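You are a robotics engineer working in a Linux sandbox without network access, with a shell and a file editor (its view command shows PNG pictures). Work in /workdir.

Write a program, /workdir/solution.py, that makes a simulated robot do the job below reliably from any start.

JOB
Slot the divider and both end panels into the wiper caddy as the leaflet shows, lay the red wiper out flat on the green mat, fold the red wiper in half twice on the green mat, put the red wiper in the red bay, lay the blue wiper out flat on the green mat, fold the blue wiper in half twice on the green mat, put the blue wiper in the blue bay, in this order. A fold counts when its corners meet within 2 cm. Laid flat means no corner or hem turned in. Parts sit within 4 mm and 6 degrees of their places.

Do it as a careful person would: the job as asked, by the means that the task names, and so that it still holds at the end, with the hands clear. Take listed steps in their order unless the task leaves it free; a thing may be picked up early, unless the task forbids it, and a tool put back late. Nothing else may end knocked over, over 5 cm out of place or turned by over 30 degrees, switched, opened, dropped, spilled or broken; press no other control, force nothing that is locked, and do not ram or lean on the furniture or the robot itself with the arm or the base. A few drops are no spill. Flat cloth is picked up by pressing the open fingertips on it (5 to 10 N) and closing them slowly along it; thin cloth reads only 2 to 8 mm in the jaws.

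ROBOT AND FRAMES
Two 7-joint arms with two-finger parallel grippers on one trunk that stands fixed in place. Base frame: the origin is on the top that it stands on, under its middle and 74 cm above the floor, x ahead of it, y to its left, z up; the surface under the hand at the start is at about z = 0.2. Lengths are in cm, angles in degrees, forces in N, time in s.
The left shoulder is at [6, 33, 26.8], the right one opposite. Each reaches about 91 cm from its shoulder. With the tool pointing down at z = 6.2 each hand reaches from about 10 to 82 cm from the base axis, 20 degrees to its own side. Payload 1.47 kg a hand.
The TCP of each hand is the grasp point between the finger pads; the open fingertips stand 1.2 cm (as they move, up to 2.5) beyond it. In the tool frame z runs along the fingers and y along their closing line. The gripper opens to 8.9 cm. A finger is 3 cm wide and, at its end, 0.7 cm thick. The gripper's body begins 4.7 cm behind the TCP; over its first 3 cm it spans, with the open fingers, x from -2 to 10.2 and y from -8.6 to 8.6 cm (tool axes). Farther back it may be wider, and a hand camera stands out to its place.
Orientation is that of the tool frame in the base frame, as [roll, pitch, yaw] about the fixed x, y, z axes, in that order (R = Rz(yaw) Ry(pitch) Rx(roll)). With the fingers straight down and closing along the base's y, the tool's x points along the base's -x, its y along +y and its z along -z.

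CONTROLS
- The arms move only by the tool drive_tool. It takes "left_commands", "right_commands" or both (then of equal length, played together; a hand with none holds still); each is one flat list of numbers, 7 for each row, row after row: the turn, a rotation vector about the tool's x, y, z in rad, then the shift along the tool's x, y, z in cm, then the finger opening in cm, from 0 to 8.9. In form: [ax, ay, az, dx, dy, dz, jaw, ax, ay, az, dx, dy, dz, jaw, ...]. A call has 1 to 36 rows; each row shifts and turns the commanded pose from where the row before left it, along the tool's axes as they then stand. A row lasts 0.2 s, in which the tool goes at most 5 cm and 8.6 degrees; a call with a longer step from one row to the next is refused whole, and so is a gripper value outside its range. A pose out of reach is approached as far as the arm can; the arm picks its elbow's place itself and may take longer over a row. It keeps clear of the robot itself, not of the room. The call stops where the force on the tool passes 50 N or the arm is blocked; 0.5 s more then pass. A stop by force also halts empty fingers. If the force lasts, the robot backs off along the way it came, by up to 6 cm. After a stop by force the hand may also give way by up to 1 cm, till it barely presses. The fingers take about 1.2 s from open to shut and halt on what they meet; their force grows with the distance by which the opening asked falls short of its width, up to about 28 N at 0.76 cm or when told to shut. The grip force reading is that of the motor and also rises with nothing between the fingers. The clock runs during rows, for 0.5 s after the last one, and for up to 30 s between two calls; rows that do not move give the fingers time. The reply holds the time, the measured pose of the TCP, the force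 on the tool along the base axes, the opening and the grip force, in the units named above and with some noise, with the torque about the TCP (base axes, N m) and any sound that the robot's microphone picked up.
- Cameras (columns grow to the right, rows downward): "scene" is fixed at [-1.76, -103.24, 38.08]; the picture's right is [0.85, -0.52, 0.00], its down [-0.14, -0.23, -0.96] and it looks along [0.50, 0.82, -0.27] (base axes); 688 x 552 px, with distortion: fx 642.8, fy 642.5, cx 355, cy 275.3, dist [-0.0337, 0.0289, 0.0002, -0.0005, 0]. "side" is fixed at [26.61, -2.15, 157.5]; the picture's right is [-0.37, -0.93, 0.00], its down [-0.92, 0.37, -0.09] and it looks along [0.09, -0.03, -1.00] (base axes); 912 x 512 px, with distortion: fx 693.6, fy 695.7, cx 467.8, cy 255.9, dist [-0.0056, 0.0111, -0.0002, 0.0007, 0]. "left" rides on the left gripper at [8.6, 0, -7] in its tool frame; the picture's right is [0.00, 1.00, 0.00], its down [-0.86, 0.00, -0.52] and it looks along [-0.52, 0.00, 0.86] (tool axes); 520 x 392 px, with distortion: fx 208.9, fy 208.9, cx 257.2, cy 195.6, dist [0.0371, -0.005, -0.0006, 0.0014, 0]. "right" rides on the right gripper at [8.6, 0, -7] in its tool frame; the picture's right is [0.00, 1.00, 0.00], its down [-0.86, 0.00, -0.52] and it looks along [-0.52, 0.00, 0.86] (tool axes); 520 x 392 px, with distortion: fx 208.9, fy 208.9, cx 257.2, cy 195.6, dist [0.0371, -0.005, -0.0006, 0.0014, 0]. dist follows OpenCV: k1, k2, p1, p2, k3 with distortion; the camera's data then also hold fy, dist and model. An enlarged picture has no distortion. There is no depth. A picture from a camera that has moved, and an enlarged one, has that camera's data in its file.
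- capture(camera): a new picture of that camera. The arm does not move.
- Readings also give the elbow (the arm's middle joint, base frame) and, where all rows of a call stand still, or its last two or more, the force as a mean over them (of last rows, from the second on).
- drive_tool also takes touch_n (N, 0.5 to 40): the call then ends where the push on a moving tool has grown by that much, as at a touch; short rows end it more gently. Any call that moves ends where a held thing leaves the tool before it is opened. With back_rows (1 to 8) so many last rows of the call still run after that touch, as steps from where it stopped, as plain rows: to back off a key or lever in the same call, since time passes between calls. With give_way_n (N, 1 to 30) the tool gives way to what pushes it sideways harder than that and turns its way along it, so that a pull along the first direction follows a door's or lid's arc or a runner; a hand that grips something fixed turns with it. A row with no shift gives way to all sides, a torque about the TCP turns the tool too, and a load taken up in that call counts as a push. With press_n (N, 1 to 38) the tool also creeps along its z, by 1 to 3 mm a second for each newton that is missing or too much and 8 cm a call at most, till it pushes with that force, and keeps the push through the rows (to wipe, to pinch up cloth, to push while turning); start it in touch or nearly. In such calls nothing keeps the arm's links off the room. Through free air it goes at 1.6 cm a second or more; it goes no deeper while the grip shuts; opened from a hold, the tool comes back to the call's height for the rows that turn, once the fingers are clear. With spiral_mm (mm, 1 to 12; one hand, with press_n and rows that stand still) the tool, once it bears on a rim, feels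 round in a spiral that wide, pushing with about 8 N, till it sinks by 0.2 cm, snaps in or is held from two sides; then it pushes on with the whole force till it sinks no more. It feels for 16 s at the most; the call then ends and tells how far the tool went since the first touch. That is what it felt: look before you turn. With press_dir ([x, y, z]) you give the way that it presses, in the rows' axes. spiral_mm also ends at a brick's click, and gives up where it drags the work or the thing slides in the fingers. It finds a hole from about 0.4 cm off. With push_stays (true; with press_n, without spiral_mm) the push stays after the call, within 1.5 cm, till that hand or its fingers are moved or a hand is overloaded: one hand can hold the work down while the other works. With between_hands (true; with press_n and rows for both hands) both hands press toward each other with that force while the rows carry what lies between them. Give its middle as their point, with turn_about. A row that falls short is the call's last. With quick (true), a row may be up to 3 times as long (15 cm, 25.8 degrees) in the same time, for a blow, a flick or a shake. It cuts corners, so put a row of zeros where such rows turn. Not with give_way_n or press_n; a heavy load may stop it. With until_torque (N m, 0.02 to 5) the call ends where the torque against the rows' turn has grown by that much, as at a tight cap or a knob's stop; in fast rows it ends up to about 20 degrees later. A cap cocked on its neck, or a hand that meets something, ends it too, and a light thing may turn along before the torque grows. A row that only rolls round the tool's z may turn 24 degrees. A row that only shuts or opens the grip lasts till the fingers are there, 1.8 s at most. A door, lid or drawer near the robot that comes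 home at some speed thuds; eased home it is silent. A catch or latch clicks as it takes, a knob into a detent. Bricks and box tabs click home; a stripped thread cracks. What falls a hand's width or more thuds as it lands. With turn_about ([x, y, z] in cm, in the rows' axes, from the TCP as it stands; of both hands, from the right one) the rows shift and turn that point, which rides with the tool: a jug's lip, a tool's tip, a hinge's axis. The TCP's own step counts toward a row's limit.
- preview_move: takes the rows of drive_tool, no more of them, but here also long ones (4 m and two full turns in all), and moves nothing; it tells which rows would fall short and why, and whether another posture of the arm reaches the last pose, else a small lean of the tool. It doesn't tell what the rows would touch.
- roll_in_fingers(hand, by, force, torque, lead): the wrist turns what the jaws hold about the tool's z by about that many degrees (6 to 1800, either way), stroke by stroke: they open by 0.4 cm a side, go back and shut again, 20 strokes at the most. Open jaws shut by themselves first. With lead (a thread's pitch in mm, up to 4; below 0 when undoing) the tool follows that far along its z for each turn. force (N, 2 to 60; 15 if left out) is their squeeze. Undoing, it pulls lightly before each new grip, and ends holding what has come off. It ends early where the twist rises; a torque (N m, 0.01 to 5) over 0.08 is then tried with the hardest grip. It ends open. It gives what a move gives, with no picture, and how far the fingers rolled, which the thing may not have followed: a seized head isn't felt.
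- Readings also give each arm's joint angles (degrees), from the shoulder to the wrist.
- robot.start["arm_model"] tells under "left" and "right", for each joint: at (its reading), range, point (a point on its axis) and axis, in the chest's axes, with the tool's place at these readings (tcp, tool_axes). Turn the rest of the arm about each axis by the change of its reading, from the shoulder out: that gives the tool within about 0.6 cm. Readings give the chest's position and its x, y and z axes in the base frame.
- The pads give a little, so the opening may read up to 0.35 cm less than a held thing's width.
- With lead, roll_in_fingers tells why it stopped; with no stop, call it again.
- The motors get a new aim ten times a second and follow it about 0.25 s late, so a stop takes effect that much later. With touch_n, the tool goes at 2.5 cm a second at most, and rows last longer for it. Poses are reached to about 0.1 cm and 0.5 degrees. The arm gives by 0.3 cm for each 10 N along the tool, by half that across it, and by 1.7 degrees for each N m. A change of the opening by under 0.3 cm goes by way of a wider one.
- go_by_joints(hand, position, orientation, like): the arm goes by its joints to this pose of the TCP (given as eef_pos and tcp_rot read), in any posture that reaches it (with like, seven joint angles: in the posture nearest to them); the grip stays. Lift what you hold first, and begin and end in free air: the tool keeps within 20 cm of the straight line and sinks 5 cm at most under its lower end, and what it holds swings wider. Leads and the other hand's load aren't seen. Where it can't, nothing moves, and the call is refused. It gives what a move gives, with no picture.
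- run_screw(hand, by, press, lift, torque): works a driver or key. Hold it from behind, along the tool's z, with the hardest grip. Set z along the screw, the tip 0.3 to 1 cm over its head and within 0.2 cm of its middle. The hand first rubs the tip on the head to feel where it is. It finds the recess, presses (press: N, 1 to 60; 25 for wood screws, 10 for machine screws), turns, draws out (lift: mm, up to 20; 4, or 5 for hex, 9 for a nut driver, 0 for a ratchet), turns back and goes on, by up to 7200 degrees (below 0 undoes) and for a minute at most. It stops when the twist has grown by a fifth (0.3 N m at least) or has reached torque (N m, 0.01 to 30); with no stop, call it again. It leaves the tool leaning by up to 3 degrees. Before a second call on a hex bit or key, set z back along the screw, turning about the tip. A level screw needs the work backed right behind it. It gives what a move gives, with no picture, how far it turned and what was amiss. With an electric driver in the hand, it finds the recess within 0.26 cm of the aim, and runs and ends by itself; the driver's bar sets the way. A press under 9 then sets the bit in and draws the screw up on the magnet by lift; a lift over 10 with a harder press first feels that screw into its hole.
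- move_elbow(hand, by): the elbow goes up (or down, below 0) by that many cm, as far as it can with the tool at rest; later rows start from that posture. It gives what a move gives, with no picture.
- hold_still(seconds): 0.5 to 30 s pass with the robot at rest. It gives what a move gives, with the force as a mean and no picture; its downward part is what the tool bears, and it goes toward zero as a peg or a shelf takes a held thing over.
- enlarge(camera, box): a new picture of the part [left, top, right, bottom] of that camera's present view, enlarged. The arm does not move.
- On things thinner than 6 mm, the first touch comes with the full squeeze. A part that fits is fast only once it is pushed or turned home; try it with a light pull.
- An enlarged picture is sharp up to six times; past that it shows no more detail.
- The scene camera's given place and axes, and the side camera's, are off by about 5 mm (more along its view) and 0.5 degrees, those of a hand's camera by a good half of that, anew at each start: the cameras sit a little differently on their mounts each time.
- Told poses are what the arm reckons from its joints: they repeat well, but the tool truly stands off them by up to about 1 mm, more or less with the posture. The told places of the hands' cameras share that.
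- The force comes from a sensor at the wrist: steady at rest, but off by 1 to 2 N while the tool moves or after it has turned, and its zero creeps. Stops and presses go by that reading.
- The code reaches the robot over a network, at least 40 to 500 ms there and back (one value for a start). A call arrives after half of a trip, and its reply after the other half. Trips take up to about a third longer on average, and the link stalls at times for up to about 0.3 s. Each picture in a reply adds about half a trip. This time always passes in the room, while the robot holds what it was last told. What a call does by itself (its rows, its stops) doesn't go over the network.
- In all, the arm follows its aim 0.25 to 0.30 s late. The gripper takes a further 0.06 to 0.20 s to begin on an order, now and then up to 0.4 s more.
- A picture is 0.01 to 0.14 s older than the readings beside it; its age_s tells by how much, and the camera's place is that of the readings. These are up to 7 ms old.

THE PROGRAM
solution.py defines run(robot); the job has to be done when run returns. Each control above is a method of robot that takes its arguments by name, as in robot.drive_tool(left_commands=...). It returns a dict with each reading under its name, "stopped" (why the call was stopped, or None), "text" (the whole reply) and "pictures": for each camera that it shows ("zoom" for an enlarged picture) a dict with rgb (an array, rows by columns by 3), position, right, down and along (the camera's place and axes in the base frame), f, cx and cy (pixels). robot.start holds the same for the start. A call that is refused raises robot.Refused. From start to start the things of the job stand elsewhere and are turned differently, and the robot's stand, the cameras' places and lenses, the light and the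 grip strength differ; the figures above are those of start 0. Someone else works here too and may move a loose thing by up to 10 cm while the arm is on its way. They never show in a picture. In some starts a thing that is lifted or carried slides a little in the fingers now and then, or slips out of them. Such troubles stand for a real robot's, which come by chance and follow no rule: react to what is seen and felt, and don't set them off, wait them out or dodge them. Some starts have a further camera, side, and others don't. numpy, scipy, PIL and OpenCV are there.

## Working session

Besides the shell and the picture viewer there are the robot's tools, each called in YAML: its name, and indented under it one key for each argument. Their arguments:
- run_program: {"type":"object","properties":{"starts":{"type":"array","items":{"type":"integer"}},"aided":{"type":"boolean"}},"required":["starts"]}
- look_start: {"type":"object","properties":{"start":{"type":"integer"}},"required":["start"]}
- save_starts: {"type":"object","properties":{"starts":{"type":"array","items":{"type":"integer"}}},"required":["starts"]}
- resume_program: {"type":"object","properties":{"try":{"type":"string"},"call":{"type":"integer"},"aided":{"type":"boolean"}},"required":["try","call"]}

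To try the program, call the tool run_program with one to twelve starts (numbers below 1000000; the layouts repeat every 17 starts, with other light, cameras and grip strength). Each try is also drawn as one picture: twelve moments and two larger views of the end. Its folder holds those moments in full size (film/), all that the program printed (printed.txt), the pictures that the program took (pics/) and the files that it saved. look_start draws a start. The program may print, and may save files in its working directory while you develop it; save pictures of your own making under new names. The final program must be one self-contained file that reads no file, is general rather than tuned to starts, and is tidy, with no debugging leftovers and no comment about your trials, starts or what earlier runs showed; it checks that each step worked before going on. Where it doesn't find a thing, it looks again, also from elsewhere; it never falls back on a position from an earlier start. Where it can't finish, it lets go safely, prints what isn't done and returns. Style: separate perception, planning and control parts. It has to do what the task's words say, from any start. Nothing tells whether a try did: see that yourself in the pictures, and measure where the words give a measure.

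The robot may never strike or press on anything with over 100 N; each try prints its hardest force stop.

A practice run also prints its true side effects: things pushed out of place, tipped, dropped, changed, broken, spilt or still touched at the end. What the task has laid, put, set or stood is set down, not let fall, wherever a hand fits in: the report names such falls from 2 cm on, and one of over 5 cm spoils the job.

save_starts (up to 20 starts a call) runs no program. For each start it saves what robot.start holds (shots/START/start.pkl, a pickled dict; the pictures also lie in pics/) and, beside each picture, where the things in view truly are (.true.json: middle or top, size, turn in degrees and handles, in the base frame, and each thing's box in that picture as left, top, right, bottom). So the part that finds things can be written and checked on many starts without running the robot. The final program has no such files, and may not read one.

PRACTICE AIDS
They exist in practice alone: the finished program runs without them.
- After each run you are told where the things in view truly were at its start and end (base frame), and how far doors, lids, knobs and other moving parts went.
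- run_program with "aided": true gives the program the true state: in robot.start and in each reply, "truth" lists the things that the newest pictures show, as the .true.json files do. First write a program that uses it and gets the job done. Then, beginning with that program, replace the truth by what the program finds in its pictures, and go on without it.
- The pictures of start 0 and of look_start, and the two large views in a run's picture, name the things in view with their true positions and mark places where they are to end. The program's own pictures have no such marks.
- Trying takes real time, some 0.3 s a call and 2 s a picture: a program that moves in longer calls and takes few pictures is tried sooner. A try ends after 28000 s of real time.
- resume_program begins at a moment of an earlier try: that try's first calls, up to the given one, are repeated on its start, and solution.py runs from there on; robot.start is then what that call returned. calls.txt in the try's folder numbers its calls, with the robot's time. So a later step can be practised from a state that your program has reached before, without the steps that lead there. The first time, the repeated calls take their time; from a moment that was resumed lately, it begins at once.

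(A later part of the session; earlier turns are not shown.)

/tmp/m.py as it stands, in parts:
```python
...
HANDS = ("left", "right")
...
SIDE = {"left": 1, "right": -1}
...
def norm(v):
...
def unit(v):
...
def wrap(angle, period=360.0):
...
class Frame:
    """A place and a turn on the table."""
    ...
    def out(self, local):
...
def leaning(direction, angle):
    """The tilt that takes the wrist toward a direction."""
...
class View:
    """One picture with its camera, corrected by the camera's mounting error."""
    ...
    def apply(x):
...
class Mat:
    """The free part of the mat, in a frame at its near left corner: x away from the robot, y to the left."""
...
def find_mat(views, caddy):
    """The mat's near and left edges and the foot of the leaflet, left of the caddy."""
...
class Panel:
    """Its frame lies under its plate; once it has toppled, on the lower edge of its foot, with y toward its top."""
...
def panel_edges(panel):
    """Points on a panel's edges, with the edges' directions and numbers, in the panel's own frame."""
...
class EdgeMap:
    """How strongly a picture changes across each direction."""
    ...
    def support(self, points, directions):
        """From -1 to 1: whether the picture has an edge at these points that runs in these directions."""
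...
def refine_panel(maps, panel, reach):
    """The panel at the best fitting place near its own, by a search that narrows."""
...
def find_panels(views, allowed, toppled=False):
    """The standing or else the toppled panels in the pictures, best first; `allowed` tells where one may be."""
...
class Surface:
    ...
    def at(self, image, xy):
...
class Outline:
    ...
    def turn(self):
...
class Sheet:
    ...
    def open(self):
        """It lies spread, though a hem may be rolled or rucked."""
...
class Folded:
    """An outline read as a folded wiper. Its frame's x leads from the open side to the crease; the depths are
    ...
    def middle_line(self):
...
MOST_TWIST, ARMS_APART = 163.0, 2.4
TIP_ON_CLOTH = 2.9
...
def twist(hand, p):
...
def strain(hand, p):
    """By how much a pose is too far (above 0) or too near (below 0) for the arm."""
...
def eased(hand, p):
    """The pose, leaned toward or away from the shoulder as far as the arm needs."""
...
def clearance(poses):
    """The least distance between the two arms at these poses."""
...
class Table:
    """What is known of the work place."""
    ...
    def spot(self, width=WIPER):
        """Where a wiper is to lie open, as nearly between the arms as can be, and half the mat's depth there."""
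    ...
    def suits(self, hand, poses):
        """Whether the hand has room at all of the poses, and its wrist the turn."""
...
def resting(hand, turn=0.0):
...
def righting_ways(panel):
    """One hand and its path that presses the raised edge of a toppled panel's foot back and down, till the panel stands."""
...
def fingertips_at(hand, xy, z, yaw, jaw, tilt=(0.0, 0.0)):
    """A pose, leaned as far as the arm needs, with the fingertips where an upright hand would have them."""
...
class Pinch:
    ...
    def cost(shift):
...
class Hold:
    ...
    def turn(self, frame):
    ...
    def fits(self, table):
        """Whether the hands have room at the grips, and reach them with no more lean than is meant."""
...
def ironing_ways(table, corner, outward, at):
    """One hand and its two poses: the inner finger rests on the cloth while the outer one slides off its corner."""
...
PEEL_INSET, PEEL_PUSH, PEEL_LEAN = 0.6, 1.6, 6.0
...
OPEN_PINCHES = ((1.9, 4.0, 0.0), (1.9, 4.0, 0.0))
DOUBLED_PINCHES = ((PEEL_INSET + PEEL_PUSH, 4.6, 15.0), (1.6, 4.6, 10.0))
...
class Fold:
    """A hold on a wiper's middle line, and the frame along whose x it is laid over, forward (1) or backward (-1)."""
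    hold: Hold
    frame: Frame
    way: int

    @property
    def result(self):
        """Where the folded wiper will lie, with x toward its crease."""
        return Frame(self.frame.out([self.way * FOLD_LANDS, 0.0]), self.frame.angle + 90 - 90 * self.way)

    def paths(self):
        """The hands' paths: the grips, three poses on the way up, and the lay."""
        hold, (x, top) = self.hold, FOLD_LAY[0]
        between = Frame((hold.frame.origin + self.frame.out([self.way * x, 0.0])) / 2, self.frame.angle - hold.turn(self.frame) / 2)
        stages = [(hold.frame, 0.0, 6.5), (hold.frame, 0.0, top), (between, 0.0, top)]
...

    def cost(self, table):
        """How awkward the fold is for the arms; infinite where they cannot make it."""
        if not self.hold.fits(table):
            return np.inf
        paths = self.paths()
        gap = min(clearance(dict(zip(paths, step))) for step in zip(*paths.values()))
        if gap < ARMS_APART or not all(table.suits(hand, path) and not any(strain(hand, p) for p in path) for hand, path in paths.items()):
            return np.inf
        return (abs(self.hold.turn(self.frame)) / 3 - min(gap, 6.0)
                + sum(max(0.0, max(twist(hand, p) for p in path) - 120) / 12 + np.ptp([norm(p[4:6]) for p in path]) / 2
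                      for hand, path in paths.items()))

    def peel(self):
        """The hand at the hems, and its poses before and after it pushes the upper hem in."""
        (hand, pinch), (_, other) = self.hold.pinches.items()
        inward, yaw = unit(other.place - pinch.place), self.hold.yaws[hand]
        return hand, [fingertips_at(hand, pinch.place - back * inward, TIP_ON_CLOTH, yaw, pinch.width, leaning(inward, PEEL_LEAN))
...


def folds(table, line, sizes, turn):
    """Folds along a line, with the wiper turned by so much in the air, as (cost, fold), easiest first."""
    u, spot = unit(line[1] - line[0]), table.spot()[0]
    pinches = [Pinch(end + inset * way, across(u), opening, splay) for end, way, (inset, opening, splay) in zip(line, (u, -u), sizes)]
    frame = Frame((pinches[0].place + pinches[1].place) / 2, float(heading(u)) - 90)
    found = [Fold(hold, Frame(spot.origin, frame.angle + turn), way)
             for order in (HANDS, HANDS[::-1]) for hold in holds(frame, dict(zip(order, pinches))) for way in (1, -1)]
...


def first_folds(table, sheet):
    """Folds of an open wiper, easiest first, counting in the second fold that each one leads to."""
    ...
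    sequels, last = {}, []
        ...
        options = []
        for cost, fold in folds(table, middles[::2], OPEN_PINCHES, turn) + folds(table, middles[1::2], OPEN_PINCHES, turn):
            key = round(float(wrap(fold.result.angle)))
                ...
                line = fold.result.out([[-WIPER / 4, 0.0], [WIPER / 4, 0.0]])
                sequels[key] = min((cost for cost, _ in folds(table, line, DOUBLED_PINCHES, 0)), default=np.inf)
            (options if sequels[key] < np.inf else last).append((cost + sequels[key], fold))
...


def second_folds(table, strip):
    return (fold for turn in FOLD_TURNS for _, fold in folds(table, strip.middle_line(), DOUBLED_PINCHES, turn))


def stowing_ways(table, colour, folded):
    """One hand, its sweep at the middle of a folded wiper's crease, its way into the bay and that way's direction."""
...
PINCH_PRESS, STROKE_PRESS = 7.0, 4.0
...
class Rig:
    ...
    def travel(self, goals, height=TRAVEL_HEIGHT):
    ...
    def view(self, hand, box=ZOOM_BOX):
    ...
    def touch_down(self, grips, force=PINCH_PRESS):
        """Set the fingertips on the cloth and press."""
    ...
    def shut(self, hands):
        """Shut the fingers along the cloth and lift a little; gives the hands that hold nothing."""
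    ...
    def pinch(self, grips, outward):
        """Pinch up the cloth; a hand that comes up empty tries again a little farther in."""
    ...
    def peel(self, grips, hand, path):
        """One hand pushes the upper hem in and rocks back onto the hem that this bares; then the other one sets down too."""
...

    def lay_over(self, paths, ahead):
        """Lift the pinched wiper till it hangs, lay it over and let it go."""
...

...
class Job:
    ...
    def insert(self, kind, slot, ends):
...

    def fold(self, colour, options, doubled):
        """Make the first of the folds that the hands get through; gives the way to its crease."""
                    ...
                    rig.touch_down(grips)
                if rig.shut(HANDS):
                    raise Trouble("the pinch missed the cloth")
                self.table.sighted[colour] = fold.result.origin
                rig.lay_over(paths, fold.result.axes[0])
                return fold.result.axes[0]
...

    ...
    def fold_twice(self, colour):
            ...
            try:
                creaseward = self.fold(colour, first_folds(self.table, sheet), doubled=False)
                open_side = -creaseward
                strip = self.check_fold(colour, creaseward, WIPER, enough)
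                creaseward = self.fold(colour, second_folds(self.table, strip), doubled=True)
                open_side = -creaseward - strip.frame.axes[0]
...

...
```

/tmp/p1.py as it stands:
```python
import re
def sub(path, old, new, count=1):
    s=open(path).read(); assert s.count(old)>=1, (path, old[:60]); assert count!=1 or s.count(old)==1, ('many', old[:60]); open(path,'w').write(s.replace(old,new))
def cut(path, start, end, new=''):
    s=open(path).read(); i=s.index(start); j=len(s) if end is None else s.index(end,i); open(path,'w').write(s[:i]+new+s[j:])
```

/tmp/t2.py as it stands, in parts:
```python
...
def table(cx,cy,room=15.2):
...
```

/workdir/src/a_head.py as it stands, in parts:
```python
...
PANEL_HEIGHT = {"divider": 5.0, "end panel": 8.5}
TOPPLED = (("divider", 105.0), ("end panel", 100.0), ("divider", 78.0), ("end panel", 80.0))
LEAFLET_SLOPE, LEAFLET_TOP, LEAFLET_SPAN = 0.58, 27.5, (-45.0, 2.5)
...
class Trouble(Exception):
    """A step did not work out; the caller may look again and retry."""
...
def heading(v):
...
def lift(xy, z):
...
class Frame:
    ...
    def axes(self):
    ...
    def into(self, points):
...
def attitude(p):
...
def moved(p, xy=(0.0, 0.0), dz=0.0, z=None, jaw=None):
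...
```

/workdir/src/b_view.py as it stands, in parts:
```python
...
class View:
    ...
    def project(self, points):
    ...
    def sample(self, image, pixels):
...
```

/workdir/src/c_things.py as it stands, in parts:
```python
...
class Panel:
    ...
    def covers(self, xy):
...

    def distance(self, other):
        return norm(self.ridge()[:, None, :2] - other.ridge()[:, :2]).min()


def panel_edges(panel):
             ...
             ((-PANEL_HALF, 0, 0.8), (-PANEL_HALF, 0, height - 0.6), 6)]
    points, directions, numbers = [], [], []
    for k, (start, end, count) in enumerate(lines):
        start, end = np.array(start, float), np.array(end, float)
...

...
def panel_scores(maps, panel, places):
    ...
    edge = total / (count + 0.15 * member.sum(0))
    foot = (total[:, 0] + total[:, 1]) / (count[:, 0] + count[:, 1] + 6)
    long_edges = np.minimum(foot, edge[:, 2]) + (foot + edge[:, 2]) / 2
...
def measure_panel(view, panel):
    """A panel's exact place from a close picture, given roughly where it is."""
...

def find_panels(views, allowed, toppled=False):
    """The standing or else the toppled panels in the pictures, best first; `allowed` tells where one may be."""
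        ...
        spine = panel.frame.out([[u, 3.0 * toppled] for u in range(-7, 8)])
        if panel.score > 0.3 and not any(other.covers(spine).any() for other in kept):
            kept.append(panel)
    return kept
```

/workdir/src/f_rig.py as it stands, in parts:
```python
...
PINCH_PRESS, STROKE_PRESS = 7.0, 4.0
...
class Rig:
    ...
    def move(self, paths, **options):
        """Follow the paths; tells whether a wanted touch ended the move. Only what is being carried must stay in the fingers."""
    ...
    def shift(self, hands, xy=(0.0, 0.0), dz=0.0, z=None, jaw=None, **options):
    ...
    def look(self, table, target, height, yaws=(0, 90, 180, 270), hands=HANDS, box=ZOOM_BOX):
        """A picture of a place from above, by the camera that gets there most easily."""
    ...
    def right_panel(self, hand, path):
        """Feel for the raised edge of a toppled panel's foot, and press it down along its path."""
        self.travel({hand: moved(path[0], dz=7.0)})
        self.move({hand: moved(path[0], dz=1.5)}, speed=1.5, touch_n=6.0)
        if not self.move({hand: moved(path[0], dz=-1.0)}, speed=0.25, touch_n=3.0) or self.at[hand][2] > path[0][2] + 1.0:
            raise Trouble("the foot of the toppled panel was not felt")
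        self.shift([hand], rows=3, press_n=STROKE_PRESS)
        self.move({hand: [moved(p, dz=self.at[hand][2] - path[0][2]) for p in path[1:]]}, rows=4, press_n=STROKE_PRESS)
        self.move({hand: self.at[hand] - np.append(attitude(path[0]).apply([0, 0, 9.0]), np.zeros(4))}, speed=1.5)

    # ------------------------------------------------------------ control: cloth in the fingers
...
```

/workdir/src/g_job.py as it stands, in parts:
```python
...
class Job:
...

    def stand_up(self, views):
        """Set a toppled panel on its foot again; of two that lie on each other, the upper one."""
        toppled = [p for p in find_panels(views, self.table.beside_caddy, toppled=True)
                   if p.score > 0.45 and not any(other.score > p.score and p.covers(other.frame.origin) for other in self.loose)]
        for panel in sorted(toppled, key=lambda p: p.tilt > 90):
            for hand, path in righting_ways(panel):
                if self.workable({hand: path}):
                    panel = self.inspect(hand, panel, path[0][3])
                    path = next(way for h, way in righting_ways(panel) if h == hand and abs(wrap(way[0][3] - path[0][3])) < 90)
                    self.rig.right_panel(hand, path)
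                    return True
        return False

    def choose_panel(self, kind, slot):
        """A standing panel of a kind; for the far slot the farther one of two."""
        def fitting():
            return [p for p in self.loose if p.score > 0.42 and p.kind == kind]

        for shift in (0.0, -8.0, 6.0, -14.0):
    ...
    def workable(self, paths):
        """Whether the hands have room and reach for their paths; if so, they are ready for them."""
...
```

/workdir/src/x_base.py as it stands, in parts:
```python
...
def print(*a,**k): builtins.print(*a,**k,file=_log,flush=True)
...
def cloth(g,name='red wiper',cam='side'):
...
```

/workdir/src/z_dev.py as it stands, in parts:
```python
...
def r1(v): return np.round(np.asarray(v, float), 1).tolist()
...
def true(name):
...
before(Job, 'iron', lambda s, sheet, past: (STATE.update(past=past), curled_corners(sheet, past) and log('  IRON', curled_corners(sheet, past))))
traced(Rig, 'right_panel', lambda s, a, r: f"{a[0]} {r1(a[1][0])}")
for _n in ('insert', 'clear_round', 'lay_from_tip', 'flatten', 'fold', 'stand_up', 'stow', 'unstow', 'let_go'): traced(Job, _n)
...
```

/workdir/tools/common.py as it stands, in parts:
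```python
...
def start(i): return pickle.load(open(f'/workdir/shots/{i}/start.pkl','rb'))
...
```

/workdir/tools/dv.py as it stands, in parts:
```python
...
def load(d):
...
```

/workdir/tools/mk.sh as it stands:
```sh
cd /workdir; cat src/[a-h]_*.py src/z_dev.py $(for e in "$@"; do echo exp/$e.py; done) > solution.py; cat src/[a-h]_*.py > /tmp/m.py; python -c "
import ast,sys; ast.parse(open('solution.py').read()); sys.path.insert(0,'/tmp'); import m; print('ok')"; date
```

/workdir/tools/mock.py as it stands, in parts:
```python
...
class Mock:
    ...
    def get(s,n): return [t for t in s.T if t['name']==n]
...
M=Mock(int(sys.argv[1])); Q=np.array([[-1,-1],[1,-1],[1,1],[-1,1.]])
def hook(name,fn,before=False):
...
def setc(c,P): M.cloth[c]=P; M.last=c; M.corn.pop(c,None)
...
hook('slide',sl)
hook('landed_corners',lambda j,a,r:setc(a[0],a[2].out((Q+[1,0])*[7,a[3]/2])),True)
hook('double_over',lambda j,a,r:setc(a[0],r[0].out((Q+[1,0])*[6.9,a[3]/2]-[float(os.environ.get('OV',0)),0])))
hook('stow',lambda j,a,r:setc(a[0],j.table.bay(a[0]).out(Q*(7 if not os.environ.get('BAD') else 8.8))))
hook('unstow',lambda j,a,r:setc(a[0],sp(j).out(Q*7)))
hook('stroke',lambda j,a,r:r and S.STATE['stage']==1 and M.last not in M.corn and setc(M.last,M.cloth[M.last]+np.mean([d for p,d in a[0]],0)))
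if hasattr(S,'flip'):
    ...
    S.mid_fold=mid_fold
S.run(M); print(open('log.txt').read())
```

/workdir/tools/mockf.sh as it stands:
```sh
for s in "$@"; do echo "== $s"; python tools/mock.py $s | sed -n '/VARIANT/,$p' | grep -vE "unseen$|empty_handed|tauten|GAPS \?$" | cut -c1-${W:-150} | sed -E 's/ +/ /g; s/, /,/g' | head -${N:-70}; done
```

```bash
cd /workdir; cat > tools/tp.py <<'E'
import sys,pickle,glob,time; sys.path.insert(0,'/tmp'); sys.path.insert(0,'/workdir/tools')
from m import *
def V(d):
    p=dict(d['pic']); p['rgb']=cv2.imdecode(p['rgb'],1)[...,::-1]; return View(p,d['hand'],d['err'])
def things(d):
    T=d['truth']; return T['things'] if isinstance(T,dict) else T
if __name__=='__main__':
  for run in sys.argv[1:]:
    D=pickle.load(open(f'/workdir/runs/{run}/data.pkl','rb')); L=[d for d in D if d['tag']=='look_over_mat']
    cad=[t for d in D for t in things(d) if t['name']=='wiper caddy'][0]; tb=Table(Frame(np.array(cad['centre'][:2]),0.0))
    for a,b in list(zip(L[::2],L[1::2]))[:5]:
        vs=[V(a),V(b)]; tb.mat=find_mat(vs,tb.caddy); t=time.time()
        f=lambda P:[(p.kind[:3],p.tilt,round(p.score,2),np.round(p.frame.origin,1).tolist(),round(p.frame.angle)) for p in P if p.score>.33]
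        print(run,a['n'],'S',[(k[0],k[2]) for k in f(find_panels(vs,tb.beside_caddy))],'T',f(find_panels(vs,tb.beside_caddy,True)),round(time.time()-t,1))
E
python tools/tp.py 031_start5 031_start0 031_start1 031_start2 031_start3 031_start4 031_start7 2>&1 | cut -c1-260
cat > tools/fp.py <<'E'
import sys,time; sys.path.insert(0,'/tmp')
from m import *
from types import SimpleNamespace as N
Q=np.array([[-1,-1],[1,-1],[1,1],[-1,1.]])
for cx,cy in sorted(set(zip([41.5,41.5,41.5,41.5,36.5,41.5,36.5,36.5,41.5,36.5]+[41.5]*7,[-41,-6,-16,-36,-31,-31,-11,-51,-36,-51,-46,-46,-26,-41,-46,-31,-36]))):
  for depth,dx,ang in ((29.3,0.3,0),(31.5,-1,8),(30,0,-12)):
    tb=Table(Frame(np.array([cx,cy]),0.0),Mat(Frame(np.array([cx-20,cy+54.5]),0.0),(np.array([depth,-15.0]),np.array([0.0,1.0]))))
    sp=tb.spot()[0]; F=Frame(sp.out([dx,0]),ang); t=time.time(); f=next(first_folds(tb,N(square_corners=F.out(Q*13.75))),None)
    d=lambda f: f"{round(wrap(f.result.angle))}/t{round(f.hold.turn(f.frame))}/c{f.cost(tb):.0f}"
    if f is None: print(cx,cy,depth,'NO F1',end=' | '); continue
    g=next(second_folds(tb,Folded(f.result,np.array([13.75]*3),None)),None)
    s=g and len(stowing_ways(tb,'red',Folded(g.result,np.array([13.75]*3),None))), g and len(stowing_ways(tb,'blue',Folded(g.result,np.array([13.75]*3),None)))
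    print(cx,cy,d(f),g and d(g),s,f'{time.time()-t:.1f}s',end=' | ')
  print()
E
python tools/fp.py
```

```text
031_start5 6 S [('end', 0.66), ('div', 0.6), ('end', 0.58)] T [('div', 105.0, 0.5, [21.0, -9.2], -90), ('div', 78.0, 0.45, [47.7, -7.7], -91), ('div', 105.0, 0.42, [43.4, -6.0], -93), ('end', 80.0, 0.41, [30.0, -8.0], 93), ('div', 78.0, 0.36, [25.9, 32.2], -71
031_start5 12 S [('end', 0.73), ('end', 0.67)] T [('div', 105.0, 0.5, [21.0, -9.0], -90), ('end', 80.0, 0.42, [30.0, -8.1], 93), ('end', 100.0, 0.37, [26.8, -10.2], -84), ('end', 100.0, 0.36, [29.1, -7.9], -82), ('div', 105.0, 0.35, [28.5, 35.0], 122)] 5.3
031_start5 16 S [('div', 0.38)] T [('end', 80.0, 0.5, [36.1, -9.0], 121), ('div', 78.0, 0.38, [26.5, -9.7], 95), ('div', 105.0, 0.35, [28.5, 35.1], 123)] 4.5
031_start5 18 S [('end', 0.38), ('end', 0.35), ('div', 0.33)] T [('end', 100.0, 0.59, [18.3, -10.8], -84), ('end', 100.0, 0.54, [36.9, -9.2], 118), ('end', 100.0, 0.44, [27.2, -9.7], 98), ('end', 100.0, 0.41, [29.2, -14.0], -63), ('div', 105.0, 0.35, [29.0, 35
031_start5 20 S [('div', 0.36)] T [('end', 80.0, 0.63, [36.3, -9.2], 118), ('end', 100.0, 0.46, [28.7, -13.8], -63), ('end', 100.0, 0.38, [27.2, -9.9], 97), ('div', 78.0, 0.34, [26.3, 32.0], -72)] 3.0
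031_start0 6 S [('end', 0.66), ('end', 0.65), ('div', 0.58), ('div', 0.36)] T [('div', 78.0, 0.48, [39.8, -17.4], -109), ('div', 105.0, 0.41, [26.2, -6.5], 41), ('div', 78.0, 0.36, [30.4, -29.2], -179), ('end', 80.0, 0.36, [25.6, -22.9], -171)] 5.1
031_start0 14 S [] T [] 2.9
031_start1 6 S [('div', 0.66), ('end', 0.66), ('end', 0.65), ('div', 0.38), ('end', 0.34)] T [('div', 105.0, 0.41, [23.2, 65.9], 65), ('div', 78.0, 0.41, [21.9, 67.9], -118), ('div', 78.0, 0.39, [33.8, 17.6], -91), ('div', 105.0, 0.37, [26.9, 18.7], 114), ('en
031_start1 10 S [('end', 0.66), ('end', 0.66), ('div', 0.64), ('div', 0.37), ('end', 0.34)] T [('div', 105.0, 0.48, [36.8, 43.2], -180), ('div', 78.0, 0.44, [36.9, 42.7], 0), ('end', 100.0, 0.4, [20.0, 66.9], -103), ('div', 105.0, 0.37, [26.9, 18.7], 114), ('d
031_start1 18 S [] T [('div', 105.0, 0.33, [20.0, 66.8], -100)] 3.6
031_start2 6 S [('end', 0.72), ('div', 0.68), ('end', 0.6)] T [('div', 105.0, 0.41, [40.3, 10.9], -52), ('end', 100.0, 0.38, [26.1, 57.5], 83), ('div', 78.0, 0.35, [26.1, 57.1], -98)] 5.0
031_start2 14 S [] T [('end', 100.0, 0.39, [26.3, 58.2], 77)] 3.0
031_start3 5 S [('div', 0.7), ('end', 0.69), ('end', 0.5)] T [('div', 78.0, 0.57, [44.4, -8.5], -79), ('div', 78.0, 0.33, [15.9, -17.0], 112)] 5.6
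031_start3 11 S [('end', 0.61), ('end', 0.49)] T [('div', 105.0, 0.5, [53.5, -15.6], 99), ('div', 78.0, 0.35, [30.7, -24.2], 180), ('div', 105.0, 0.34, [27.3, 33.3], 142)] 4.4
031_start3 17 S [] T [('div', 78.0, 0.39, [51.1, -24.2], -182), ('div', 78.0, 0.36, [29.7, -24.1], -180)] 3.7
031_start4 6 S [('end', 0.7), ('div', 0.6)] T [('div', 78.0, 0.53, [39.8, -4.6], -85), ('end', 80.0, 0.49, [35.1, 0.8], -94), ('end', 100.0, 0.38, [35.6, 0.8], 86), ('div', 78.0, 0.33, [-6.3, 2.6], -178)] 3.9
031_start4 14 S [] T [('div', 78.0, 0.4, [-7.7, 2.4], -177)] 4.2
031_start7 5 S [('end', 0.7), ('end', 0.67), ('div', 0.64), ('end', 0.36)] T [('div', 105.0, 0.51, [28.2, -26.3], 93), ('div', 105.0, 0.43, [41.5, -24.4], 77), ('div', 105.0, 0.4, [15.7, -32.8], -91), ('div', 78.0, 0.37, [25.5, -24.0], 95), ('end', 80.0, 0.35,
031_start7 13 S [] T [] 3.4
36.5 -51 -90/t0/c-1 0/t0/c2 (7, 6) 1.0s | 36.5 -51 170/t-18/c6 -100/t0/c-2 (7, 7) 1.1s | 36.5 -51 168/t0/c1 -102/t0/c-2 (7, 6) 0.5s | 
36.5 -31 -90/t0/c-4 -180/t0/c2 (6, 6) 0.4s | 36.5 -31 -172/t0/c-5 98/t0/c-2 (6, 6) 0.7s | 36.5 -31 168/t0/c-6 -102/t0/c-1 (6, 6) 0.3s | 
36.5 -11 -162/t18/c12 108/t0/c-2 (8, 7) 0.4s | 36.5 -11 -172/t0/c2 98/t0/c-3 (8, 7) 0.3s | 36.5 -11 -174/t18/c9 96/t0/c-3 (6, 5) 0.3s | 
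41.5 -46 90/t0/c-2 -180/t0/c0 (7, 5) 0.5s | 41.5 -46 -172/t0/c-6 98/t0/c-0 (7, 6) 0.4s | 41.5 -46 168/t0/c-6 -102/t0/c-1 (7, 5) 0.4s | 
41.5 -41 90/t0/c-2 -180/t0/c0 (6, 5) 0.4s | 41.5 -41 -172/t0/c-6 98/t0/c-1 (6, 6) 0.4s | 41.5 -41 168/t0/c-6 -102/t0/c-1 (6, 5) 0.4s | 
41.5 -36 -90/t0/c-2 -180/t0/c0 (6, 5) 0.4s | 41.5 -36 -172/t0/c-6 98/t0/c-1 (6, 6) 0.4s | 41.5 -36 168/t0/c-6 -102/t0/c-0 (6, 5) 0.8s | 
41.5 -31 -90/t0/c-2 -180/t0/c0 (6, 6) 0.5s | 41.5 -31 -172/t0/c-6 98/t0/c-1 (6, 6) 0.4s | 41.5 -31 168/t0/c-6 -102/t0/c-0 (6, 6) 0.4s | 
41.5 -26 -90/t0/c-2 -180/t0/c0 (6, 6) 0.4s | 41.5 -26 -172/t0/c-5 98/t0/c-1 (6, 6) 0.6s | 41.5 -26 168/t0/c-6 -102/t0/c0 (6, 6) 0.7s | 
41.5 -16 90/t0/c3 0/t0/c-0 (7, 6) 0.8s | 41.5 -16 -172/t0/c-4 98/t0/c-2 (7, 6) 0.6s | 41.5 -16 -174/t18/c2 96/t0/c-2 (7, 6) 1.3s | 
41.5 -6 -162/t18/c6 108/t0/c-1 (6, 6) 0.8s | 41.5 -6 -154/t18/c9 116/t0/c-1 (8, 8) 0.4s | 41.5 -6 -156/t36/c14 114/t0/c-1 (8, 8) 1.2s | 
```

```bash
cd /workdir; cat > /tmp/q.py <<'E'
import sys; sys.path.insert(0,'/workdir/tools')
from tp import *
D=pickle.load(open('/workdir/runs/031_start5/data.pkl','rb')); L=[d for d in D if d['tag']=='look_over_mat' and d['n']>15]
maps=[EdgeMap(V(d),0.5) for d in L]
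for fr,t in ((Frame(np.array([36.3,-9.2]),118),78),(Frame(np.array([27.2,-9.8]),96),100)):
    p=refine_panel(maps,Panel('end panel',fr,tilt=t),(0.4,0.2,0.1)); print(p.frame,p.score)
    R=Rotation.from_euler('x',-t,degrees=True); out=[]
    for z in np.arange(4.6,9.0,0.2):
        P=R.apply([[x,-1.4-0.15,z] for x in np.linspace(-2.5,2.5,9)]); P=lift(p.frame.out(P[:,:2]),P[:,2]+0.2)
        out.append(f"{z:.1f}:{np.mean([m.support(P,lift(p.frame.axes[0],0)*np.ones((9,1))).mean() for m in maps]):.2f}")
    print(' '.join(out))
    pts,dirs,num=panel_edges(p); P=lift(p.frame.out(pts[:,:2]),pts[:,2]+.2); Dd=lift(dirs[:,:2]@p.frame.axes,dirs[:,2])
    for m in maps[:8:2]: s=m.support(P,Dd); print('   ',np.round(p.frame.into(m.view.eye[:2])),[round(float(s[num==k].mean()),2) for k in range(7)])
E
python /tmp/q.py
```

```text
Frame(origin=array([36.22957927, -9.06755786]), angle=np.float64(118.75)) 0.6063956827799093
4.6:0.01 4.8:0.01 5.0:0.01 5.2:0.06 5.4:0.41 5.6:0.88 5.8:0.98 6.0:0.89 6.2:0.52 6.4:0.32 6.6:0.30 6.8:0.29 7.0:0.31 7.2:0.54 7.4:0.89 7.6:0.97 7.8:0.89 8.0:0.50 8.2:0.27 8.4:0.70 8.6:0.96 8.8:0.96
    [7. 1.] [0.55, 0.68, 0.66, -0.52, 0.21, 0.82, 0.59]
    [10.  8.] [0.23, 0.67, 0.87, -0.28, -0.16, 0.9, 0.97]
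    [ 3. -4.] [0.73, 0.94, 0.71, 0.27, 0.66, 0.75, 0.98]
    [13. 13.] [0.15, 0.76, 0.88, -0.11, -0.1, 0.89, 0.95]
Frame(origin=array([27.2091402 , -9.87444096]), angle=np.float64(97.0)) 0.5036977079405569
4.6:-0.00 4.8:0.00 5.0:0.03 5.2:0.17 5.4:0.52 5.6:0.84 5.8:0.82 6.0:0.54 6.2:0.38 6.4:0.32 6.6:0.18 6.8:0.09 7.0:0.12 7.2:0.21 7.4:0.48 7.6:0.77 7.8:0.76 8.0:0.46 8.2:0.32 8.4:0.57 8.6:0.74 8.8:0.59
    [ 6. -6.] [0.11, 0.63, 0.68, -0.25, -0.29, 0.88, 0.6]
    [6. 2.] [0.51, 0.62, 0.62, -0.83, 0.44, 0.91, 0.92]
    [  4. -12.] [0.13, 0.63, 0.56, -0.01, -0.33, 0.9, 0.91]
    [7. 8.] [0.61, 0.65, 0.55, 0.31, 0.93, 0.9, 0.92]
```

```bash
cd /workdir; cat > /tmp/p3.py <<'E'
exec(open('/tmp/p1.py').read())
C='src/c_things.py'
sub(C,'''    points, directions, numbers = [], [], []
''','''    if panel.tilt and panel.kind == "end panel":
        lines[3:5] = [((-2.8, 0, z), (2.8, 0, z), 6) for z in HANDLE_EDGES]
    points, directions, numbers = [], [], []
''')
sub('src/a_head.py','TOPPLED = (','HANDLE_EDGES = (5.7, 7.5)\nTOPPLED = (')
sub(C,'''    foot = (total[:, 0] + total[:, 1])''','''    if panel.tilt:
        rim = edge[:, [1, 2, 5, 6]]
        return (rim.min(1) + rim.mean(1) + 0.6 * edge[:, 3:5].mean(1)) / 2.4
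    foot = (total[:, 0] + total[:, 1])''')
sub(C,'''    def distance(self, other):''','''    def reversed(self):
        """A toppled panel of the same outline, with its foot on the other side."""
        return replace(self, frame=Frame(self.frame.out([0.0, PANEL_HEIGHT[self.kind] + 0.4]), self.frame.angle + 180))

    def distance(self, other):''')
sub(C,'''def find_panels(''','''def is_pale(view, panel):
    """Whether the picture has no colour where the plate of a toppled panel would be."""
    pixels = view.project(lift(panel.frame.out(list(itertools.product(range(-7, 8), (1.5, 2.5, 3.5)))), 1.3))
    rgb = view.sample(view.rgb, pixels)
    return np.percentile(np.ptp(rgb, axis=-1) / (rgb.max(-1) + 1), 85) < 0.22


def find_panels(''')
sub(C,'''        if panel.score > 0.3 and not any(other.covers(spine).any() for other in kept):
''','''        if (panel.score > 0.3 and not any(other.covers(spine).any() for other in kept)
                and (not toppled or any(is_pale(view, panel) for view in views))):
''')
G='src/g_job.py'
cut(G,'    def stand_up(','    def choose_panel(','''    def stand_up(self, views):
        """Set a toppled panel on its foot again, of two that lie on each other the upper one; tells whether there was one."""
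        toppled = [p for p in find_panels(views, self.table.beside_caddy, toppled=True) if p.score > 0.45]
        for panel in sorted(toppled, key=lambda p: p.tilt > 90):
            if self.right(panel) or self.right(panel.reversed()):
                return True
        return False

    def right(self, panel):
        """Tells whether the panel's foot was in reach and where it seemed to be."""
        for hand, path in righting_ways(panel):
            if self.workable({hand: path}):
                view = self.rig.look(self.table, panel.frame.out([0.0, 2.0]), 26.0, path[0][3] + np.arange(0, 360, 90), [hand])
                ways = righting_ways(measure_panel(view, measure_panel(view, panel)))
                return self.rig.right_panel(hand, next(way for h, way in ways if h == hand and abs(wrap(way[0][3] - path[0][3])) < 90))
        return False

''')
F='src/f_rig.py'
sub(F,'''and press it down along its path."""''','''and press it down along its path; tells whether it was there."""''')
sub(F,'''        if not self.move({hand: moved(path[0], dz=-1.0)}, speed=0.25, touch_n=3.0) or self.at[hand][2] > path[0][2] + 1.0:
            raise Trouble("the foot of the toppled panel was not felt")
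        self.shift([hand], rows=3, press_n=STROKE_PRESS)
        self.move({hand: [moved(p, dz=self.at[hand][2] - path[0][2]) for p in path[1:]]}, rows=4, press_n=STROKE_PRESS)
        self.move({hand: self.at[hand] - np.append(attitude(path[0]).apply([0, 0, 9.0]), np.zeros(4))}, speed=1.5)
''','''        felt = self.move({hand: moved(path[0], dz=-1.0)}, speed=0.25, touch_n=3.0) and self.at[hand][2] < path[0][2] + 1.0
        if felt:
            self.shift([hand], rows=3, press_n=STROKE_PRESS)
            self.move({hand: [moved(p, dz=self.at[hand][2] - path[0][2]) for p in path[1:]]}, rows=4, press_n=STROKE_PRESS)
        back = attitude(path[0]).apply([0, 0, -9.0])
        self.shift([hand], back[:2], dz=back[2], speed=1.5)
        return felt
''')
sub('src/z_dev.py','''f"{a[0]} {r1(a[1][0])}")''','''f"{r} {a[0]} {r1(a[1][0])} {[(t['centre'], t['yaw'], t['tilt']) for t in true('caddy end panel') + true('caddy divider')]}")''')
E
python /tmp/p3.py && sh tools/mk.sh && sed -n 46,52p src/b_view.py && python tools/tp.py 031_start5 031_start0 031_start1 031_start3 031_start4 031_start7 2>&1 | sed 's/ S .* T / T /' | cut -c1-220
```

```text
ok
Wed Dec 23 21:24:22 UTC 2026
    def sample(self, image, pixels):
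        flat = np.float32(pixels).reshape(-1, 2)
        padded = np.concatenate([flat, np.zeros((-len(flat) % 512, 2), np.float32)]).reshape(-1, 512, 2)
        values = cv2.remap(image, padded, None, cv2.INTER_LINEAR, borderMode=cv2.BORDER_REPLICATE)
        values = values.reshape(-1, *image.shape[2:])[:len(flat)]
        return values.reshape(*pixels.shape[:-1], *image.shape[2:])

031_start5 6 T [] 5.7
031_start5 12 T [] 4.7
031_start5 16 T [('end', 80.0, 0.77, [36.3, -9.1], 119), ('end', 100.0, 0.67, [27.2, -9.9], 97)] 3.8
031_start5 18 T [('end', 80.0, 0.82, [36.4, -9.1], 118), ('end', 100.0, 0.65, [27.2, -9.9], 97), ('end', 100.0, 0.51, [18.3, -10.8], -85)] 2.8
031_start5 20 T [('end', 80.0, 0.8, [36.3, -9.2], 118), ('end', 100.0, 0.66, [27.2, -9.9], 97)] 2.7
031_start0 6 T [] 4.0
031_start0 14 T [] 2.8
031_start1 6 T [] 3.9
031_start1 10 T [] 3.9
031_start1 18 T [] 2.2
031_start3 5 T [('div', 78.0, 0.33, [44.4, -9.0], -81)] 4.4
031_start3 11 T [('end', 100.0, 0.45, [46.5, -16.9], -91)] 3.6
031_start3 17 T [] 3.8
031_start4 6 T [('div', 78.0, 0.36, [35.2, 1.7], -94), ('end', 100.0, 0.34, [38.2, -5.1], -92)] 4.0
031_start4 14 T [] 2.5
031_start7 5 T [] 3.2
031_start7 13 T [] 2.7
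```

```bash
cd /workdir; sed -i 's/toppled=True) if p.score > 0.45\]/toppled=True) if p.score > 0.5]/' src/g_job.py; python - <<'E'
s=open('tools/mock.py').read()
i=s.index("hook('landed_corners'"); j=s.index("hook('stow'")
s=s[:i]+"hook('fold',lambda j,a,r:setc(a[0],S.Frame(j.table.sighted[a[0]],float(S.heading(r))).out(Q*[6.9,13.75 if S.STATE['stage']==1 else 6.9])))\n"+s[j:]
i=s.index("hook('stroke'"); j=s.index("S.run(M)")
s=s[:i]+"""if os.environ.get('CURL'): hook('slide',lambda j,a,r:r and setc(a[0],j.table.sighted[a[0]]+np.array([[-13.75,-13.75],[13.75,-13.75],[13.75,12.2],[12.2,13.75],[-13.75,13.75]])))
if hasattr(S,'experiment'):
    M.cloth['red']=np.array([37.1,-1.7])+Q*[6.9 if os.environ.get('STRIP')=='1' else 13.75,6.9 if os.environ.get('STRIP')=='2' else 13.75]; M.last='red'
"""+s[j:]
open('tools/mock.py','w').write(s)
E
sh tools/mk.sh; (CURL=1 python tools/mock.py 1 2>&1 | grep -v "TRUE \[\[\|joints" | sed -n '/flatten red/,$p' | cut -c1-170 | head -50)
```

```text
ok
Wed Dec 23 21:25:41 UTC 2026
 239.6 > flatten red
 241.8   see_wiper #21 l cover 0.250 fault 16.5 dent [0.2, 4.2, 0.1, 2.3] ruck [0.0, 0.0, 0.0, 0.0] curl [2.9, 3.1, 5.4, 0.7] mat 0.00
 241.8 > lay_from_tip red
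 256.2   empty_handed l ok 0.22;
 277.2   see_wiper #23 l cover 0.322 fault 14.9 dent [0.3, 6.5, 0.0, 6.5] ruck [0.02, 0.0, 1.0, 0.0] curl [9.8, 13.7, 17.1, 0.0] mat 1.00
 277.2   pair D at [[36.6, 45.2], [36.6, 14.5]] off [3.3, 3.1] w [4.4, 4.4] lays 0
 294.0   empty_handed l ok 0.22; r ok 0.22;
 294.0    hang turn 0 [-18.0, 8.0]
 301.6   tauten 2.6 gap 36.1
 314.8   see_wiper #25 r cover 0.432 fault 12.6 dent [0.1, 0.0, 0.1, 2.4] ruck [0.0, 0.0, 0.0, 0.0] curl [5.0, 0.0, 0.0, 2.5] mat 1.00
 314.8   pair H at [[43.6, 40.7], [30.3, 24.9]] off [3.4, 3.4] w [4.4, 4.2] lays 0
 324.6   empty_handed l ok 0.22; r ok 0.22;
 324.6    hang turn 40 [13.3, 0.0]
 335.0   tauten 3.6 gap 28.5
 348.8   see_wiper #27 r cover 0.913 fault 1.9 dent [0.1, 0.1, 0.2, 0.0] ruck [0.01, 0.0, 0.0, 0.0] curl [0.0, 0.0, 0.0, 0.1] mat 0.92
 357.8   stroke True [([42.6, 14.0], [5.4, -0.6]), ([42.5, 37.4], [5.4, 0.6])]
 363.4   see_wiper #29 r cover 1.003 fault 1.0 dent [0.1, 0.5, 1.0, 0.1] ruck [0.01, 0.0, 0.0, 0.0] curl [0.0, 0.0, 1.1, 0.0] mat 1.00
 363.4   IRON [2]
 363.4 > fold red
 373.2   empty_handed l ok 0.22; r ok 0.22;
 373.2   layover 1 ahead [-1.0, -0.3] {'right': ([37.6, 13.7], -34, 0.22), 'left': ([37.5, 37.4], 82, 0.22)}
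 391.6   see_wiper #31 r cover 0.506 fault 10.9 dent [0.1, 0.0, 0.1, 0.1] ruck [0.02, 0.0, 0.0, 0.0] curl [0.0, 0.0, 0.0, 0.1] mat 1.00
 391.6   folded1 #31 misfit 0.7 depths [13.8, 13.9, 13.9] widths [27.6, 27.6] ang -161.9 true [[-6.9, -13.9, 0.3], [6.9, -13.9, 0.5], [7.0, 13.6, 0.7], [-6.8, 13.6, 0.9]]
 391.6 > fold red
 404.0   TROUBLE in fold the arms would come too close to each other
 404.0 > let_go
 407.2 > flatten red
 412.0   see_wiper #33 r cover 0.506 fault 10.9 dent [0.1, 0.1, 0.1, 0.1] ruck [0.0, 0.0, 0.0, 0.0] curl [0.0, 0.0, 0.0, 0.0] mat 1.00
 412.0   pair H at [[41.0, 14.9], [33.6, 37.7]] off [3.4, 3.3] w [4.2, 4.2] lays 0
 427.4   empty_handed l ok 0.22; r ok 0.22;
 427.4    hang turn -18 [-18.0, 8.0]
 434.6   tauten 1.9 gap 28.1
 448.2   see_wiper #35 r cover 0.913 fault 1.9 dent [0.1, 0.1, 0.2, 0.0] ruck [0.01, 0.0, 0.0, 0.0] curl [0.0, 0.0, 0.0, 0.1] mat 0.92
 448.2   stroke False [([21.5, 37.4], [-2.0, 0.2]), ([21.5, 14.0], [-2.0, -0.2])]
 456.6   stroke True [([42.6, 14.0], [3.5, -0.4]), ([42.5, 37.4], [3.5, 0.4])]
 462.2   see_wiper #37 r cover 1.003 fault 1.0 dent [0.1, 0.5, 1.0, 0.1] ruck [0.01, 0.0, 0.0, 0.0] curl [0.0, 0.0, 1.1, 0.0] mat 1.00
 462.2   IRON [2]
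 462.2 > fold red
 472.0   empty_handed l ok 0.22; r ok 0.22;
 472.0   layover 1 ahead [-1.0, -0.3] {'right': ([35.7, 13.7], -33, 0.22), 'left': ([35.6, 37.4], 82, 0.22)}
 490.4   see_wiper #39 r cover 0.506 fault 10.9 dent [0.1, 0.0, 0.1, 0.1] ruck [0.02, 0.0, 0.0, 0.0] curl [0.0, 0.0, 0.0, 0.0] mat 1.00
 490.4   folded1 #39 misfit 0.7 depths [13.9, 13.9, 13.9] widths [27.6, 27.6] ang -161.8 true [[-6.9, -13.9, 0.3], [6.9, -13.9, 0.5], [7.0, 13.6, 0.7], [-6.8, 13.6, 0.9]]
 490.4 > fold red
 502.8   TROUBLE in fold the arms would come too close to each other
 502.8 > let_go
 506.0 > flatten red
 510.8   see_wiper #41 r cover 0.506 fault 10.9 dent [0.1, 0.1, 0.2, 0.1] ruck [0.0, 0.0, 0.0, 0.0] curl [0.0, 0.0, 0.0, 0.0] mat 1.00
 510.8   pair H at [[41.0, 14.9], [33.6, 37.7]] off [3.4, 3.3] w [4.2, 4.2] lays 0
 526.2   empty_handed l ok 0.22; r ok 0.22;
 526.2    hang turn -18 [-18.0, 8.0]
```

```bash
cd /workdir; cat > /tmp/p4.py <<'E'
exec(open('/tmp/p1.py').read())
P='src/e_plan.py'
cut(P,'    def cost(self, table):','def folds(','''    def peeling(self):
        """The hands' paths before the grips. The one at the hems, named first, pushes the upper hem in while the other waits."""
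        (hand, pinch), (other, far) = self.hold.pinches.items()
        inward, grips = unit(far.place - pinch.place), self.hold.grips()
        push = [fingertips_at(hand, pinch.place - back * inward, TIP_ON_CLOTH, grips[hand][3], pinch.width, leaning(inward, PEEL_LEAN))
                for back in (PEEL_PUSH, 0.0)]
        waiting = eased(other, moved(grips[other], 7.0 * inward + [0.0, 5.0 * SIDE[other]], dz=9.0))
        return {hand: push + [grips[hand]] * 2, other: [waiting] * 3 + [moved(grips[other], inward, dz=1.5)]}

    def whole_paths(self):
        before = self.peeling() if self.doubled else {hand: [] for hand in HANDS}
        return {hand: before[hand] + path for hand, path in self.paths().items()}

    def cost(self, table):
        """How awkward the fold is for the arms; infinite where they cannot make it."""
        if not self.hold.fits(table):
            return np.inf
        paths = self.whole_paths()
        gap = min(clearance(dict(zip(paths, step))) for step in zip(*paths.values()))
        if gap < ARMS_APART or not all(table.suits(hand, path) and not any(strain(hand, p) for p in path) for hand, path in paths.items()):
            return np.inf
        return (abs(self.hold.turn(self.frame)) / 3 - min(gap, 6.0)
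                + sum(max(0.0, max(twist(hand, p) for p in path) - 120) / 12 + np.ptp([norm(p[4:6]) for p in path[-10:]]) / 2
                      for hand, path in paths.items()))


''')
sub(P,'''    way: int

''','''    way: int
    doubled: bool

''')
sub(P,'def folds(table, line, sizes, turn):','def folds(table, line, turn, doubled=False):')
sub(P,'    u, spot = unit(line[1] - line[0]), table.spot()[0]\n','    u, spot, sizes = unit(line[1] - line[0]), table.spot()[0], DOUBLED_PINCHES if doubled else OPEN_PINCHES\n')
sub(P,'frame.angle + turn), way)','frame.angle + turn), way, doubled)')
sub(P,'folds(table, middles[::2], OPEN_PINCHES, turn) + folds(table, middles[1::2], OPEN_PINCHES, turn)','folds(table, middles[::2], turn) + folds(table, middles[1::2], turn)')
sub(P,'folds(table, line, DOUBLED_PINCHES, 0)','folds(table, line, 0, doubled=True)')
sub(P,'strip.middle_line(), DOUBLED_PINCHES, turn)','strip.middle_line(), turn, doubled=True)')
F='src/f_rig.py'
cut(F,'    def peel(self','    def lay_over(','''    def peel(self, paths, grips):
        """One hand pushes the upper hem in and rocks back onto the hem that this bares; then the other one sets down too."""
        (hand, (start, pushed, rocked, _)), (other, waiting) = paths.items()
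        self.travel({hand: moved(start, dz=6.0), other: waiting[0]})
        self.move({hand: [moved(start, dz=1.5), start]}, speed=2.5, rows=2)
        self.shift([hand], rows=3, press_n=STROKE_PRESS)
        rise = self.at[hand][2] - start[2]
        self.move({hand: moved(pushed, dz=rise)}, rows=4, press_n=STROKE_PRESS)
        self.move({hand: moved(rocked, dz=rise)}, turn=3.0, press_n=STROKE_PRESS)
        self.move({other: [waiting[-1], grips[other]]}, speed=2.0, rows=2)
        self.shift(HANDS, rows=3, press_n=PINCH_PRESS)

''')
G='src/g_job.py'
cut(G,'    def fold(self','                if rig.shut(HANDS)','''    def fold(self, colour, options):
        """Make the first of the folds that the hands get through; gives the way to its crease."""
        rig = self.rig
        for fold in options:
            if self.workable(fold.whole_paths()):
                if fold.doubled:
                    rig.peel(fold.peeling(), fold.hold.grips())
                else:
                    rig.touch_down(fold.hold.grips())
''')
sub(G,'rig.lay_over(paths, ','rig.lay_over(fold.paths(), ')
sub(G,', doubled=False)',')'); sub(G,', doubled=True)',')')
E
python /tmp/p4.py && sh tools/mk.sh && python tools/fp.py | sed 's/ [0-9.]*s |/ |/g' && python - <<'E'
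import sys; sys.path.insert(0,'/tmp')
from m import *
Q=np.array([[-1,-1],[1,-1],[1,1],[-1,1.]])
for cy in (-51,-31,-16,-6):
  for cx,depth in ((41.5,29.3),(41.5,31.5),(36.5,30)):
    tb=Table(Frame(np.array([cx,cy]),0.0),Mat(Frame(np.array([cx-20,cy+54.5]),0.0),(np.array([depth,-15.0]),np.array([0.0,1.0])))); sp=tb.spot()[0]
    print(cx,cy,depth,[len(ironing_ways(tb,sp.out(q*13.75),unit(q),{h:resting(h) for h in HANDS})) for q in Q],end=' | ')
  print()
E
```

```text
ok
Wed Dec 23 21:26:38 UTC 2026
36.5 -51 -90/t0/c-1 0/t0/c2 (7, 6) | 36.5 -51 170/t-18/c6 -100/t0/c-2 (7, 7) | 36.5 -51 168/t0/c1 -102/t0/c-2 (7, 6) | 
36.5 -31 -90/t0/c-4 -180/t0/c2 (6, 6) | 36.5 -31 -172/t0/c-5 98/t0/c-2 (6, 6) | 36.5 -31 168/t0/c-6 -102/t0/c-1 (6, 6) | 
36.5 -11 -162/t18/c12 108/t0/c-2 (8, 7) | 36.5 -11 -172/t0/c2 98/t0/c-3 (8, 7) | 36.5 -11 -174/t18/c9 96/t0/c-3 (6, 5) | 
41.5 -46 90/t0/c-2 -180/t0/c0 (7, 5) | 41.5 -46 -172/t0/c-6 98/t0/c-0 (7, 6) | 41.5 -46 168/t0/c-6 -102/t0/c-1 (7, 5) | 
41.5 -41 90/t0/c-2 -180/t0/c0 (6, 5) | 41.5 -41 -172/t0/c-6 98/t0/c-1 (6, 6) | 41.5 -41 168/t0/c-6 -102/t0/c-1 (6, 5) | 
41.5 -36 -90/t0/c-2 -180/t0/c0 (6, 5) | 41.5 -36 -172/t0/c-6 98/t0/c-1 (6, 6) | 41.5 -36 168/t0/c-6 -102/t0/c-0 (6, 5) | 
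41.5 -31 -90/t0/c-2 -180/t0/c0 (6, 6) | 41.5 -31 -172/t0/c-6 98/t0/c-1 (6, 6) | 41.5 -31 168/t0/c-6 -102/t0/c-0 (6, 6) | 
41.5 -26 -90/t0/c-2 -180/t0/c0 (6, 6) | 41.5 -26 -172/t0/c-5 98/t0/c-1 (6, 6) | 41.5 -26 168/t0/c-6 -102/t0/c0 (6, 6) | 
41.5 -16 90/t0/c3 0/t0/c-0 (7, 6) | 41.5 -16 -172/t0/c-4 98/t0/c-2 (7, 6) | 41.5 -16 -174/t18/c2 96/t0/c-2 (7, 6) | 
41.5 -6 -162/t18/c6 108/t0/c-1 (6, 6) | 41.5 -6 -154/t18/c9 116/t0/c-1 (8, 8) | 41.5 -6 -156/t36/c14 114/t0/c-1 (8, 8) | 
41.5 -51 29.3 [2, 0, 0, 3] | 41.5 -51 31.5 [4, 2, 1, 3] | 36.5 -51 30 [2, 0, 0, 4] | 
41.5 -31 29.3 [4, 0, 0, 4] | 41.5 -31 31.5 [4, 1, 1, 4] | 36.5 -31 30 [4, 0, 0, 4] | 
41.5 -16 29.3 [3, 0, 0, 2] | 41.5 -16 31.5 [3, 1, 1, 2] | 36.5 -16 30 [3, 0, 0, 2] | 
41.5 -6 29.3 [3, 0, 0, 0] | 41.5 -6 31.5 [3, 1, 1, 0] | 36.5 -6 30 [3, 0, 0, 0] | 
```

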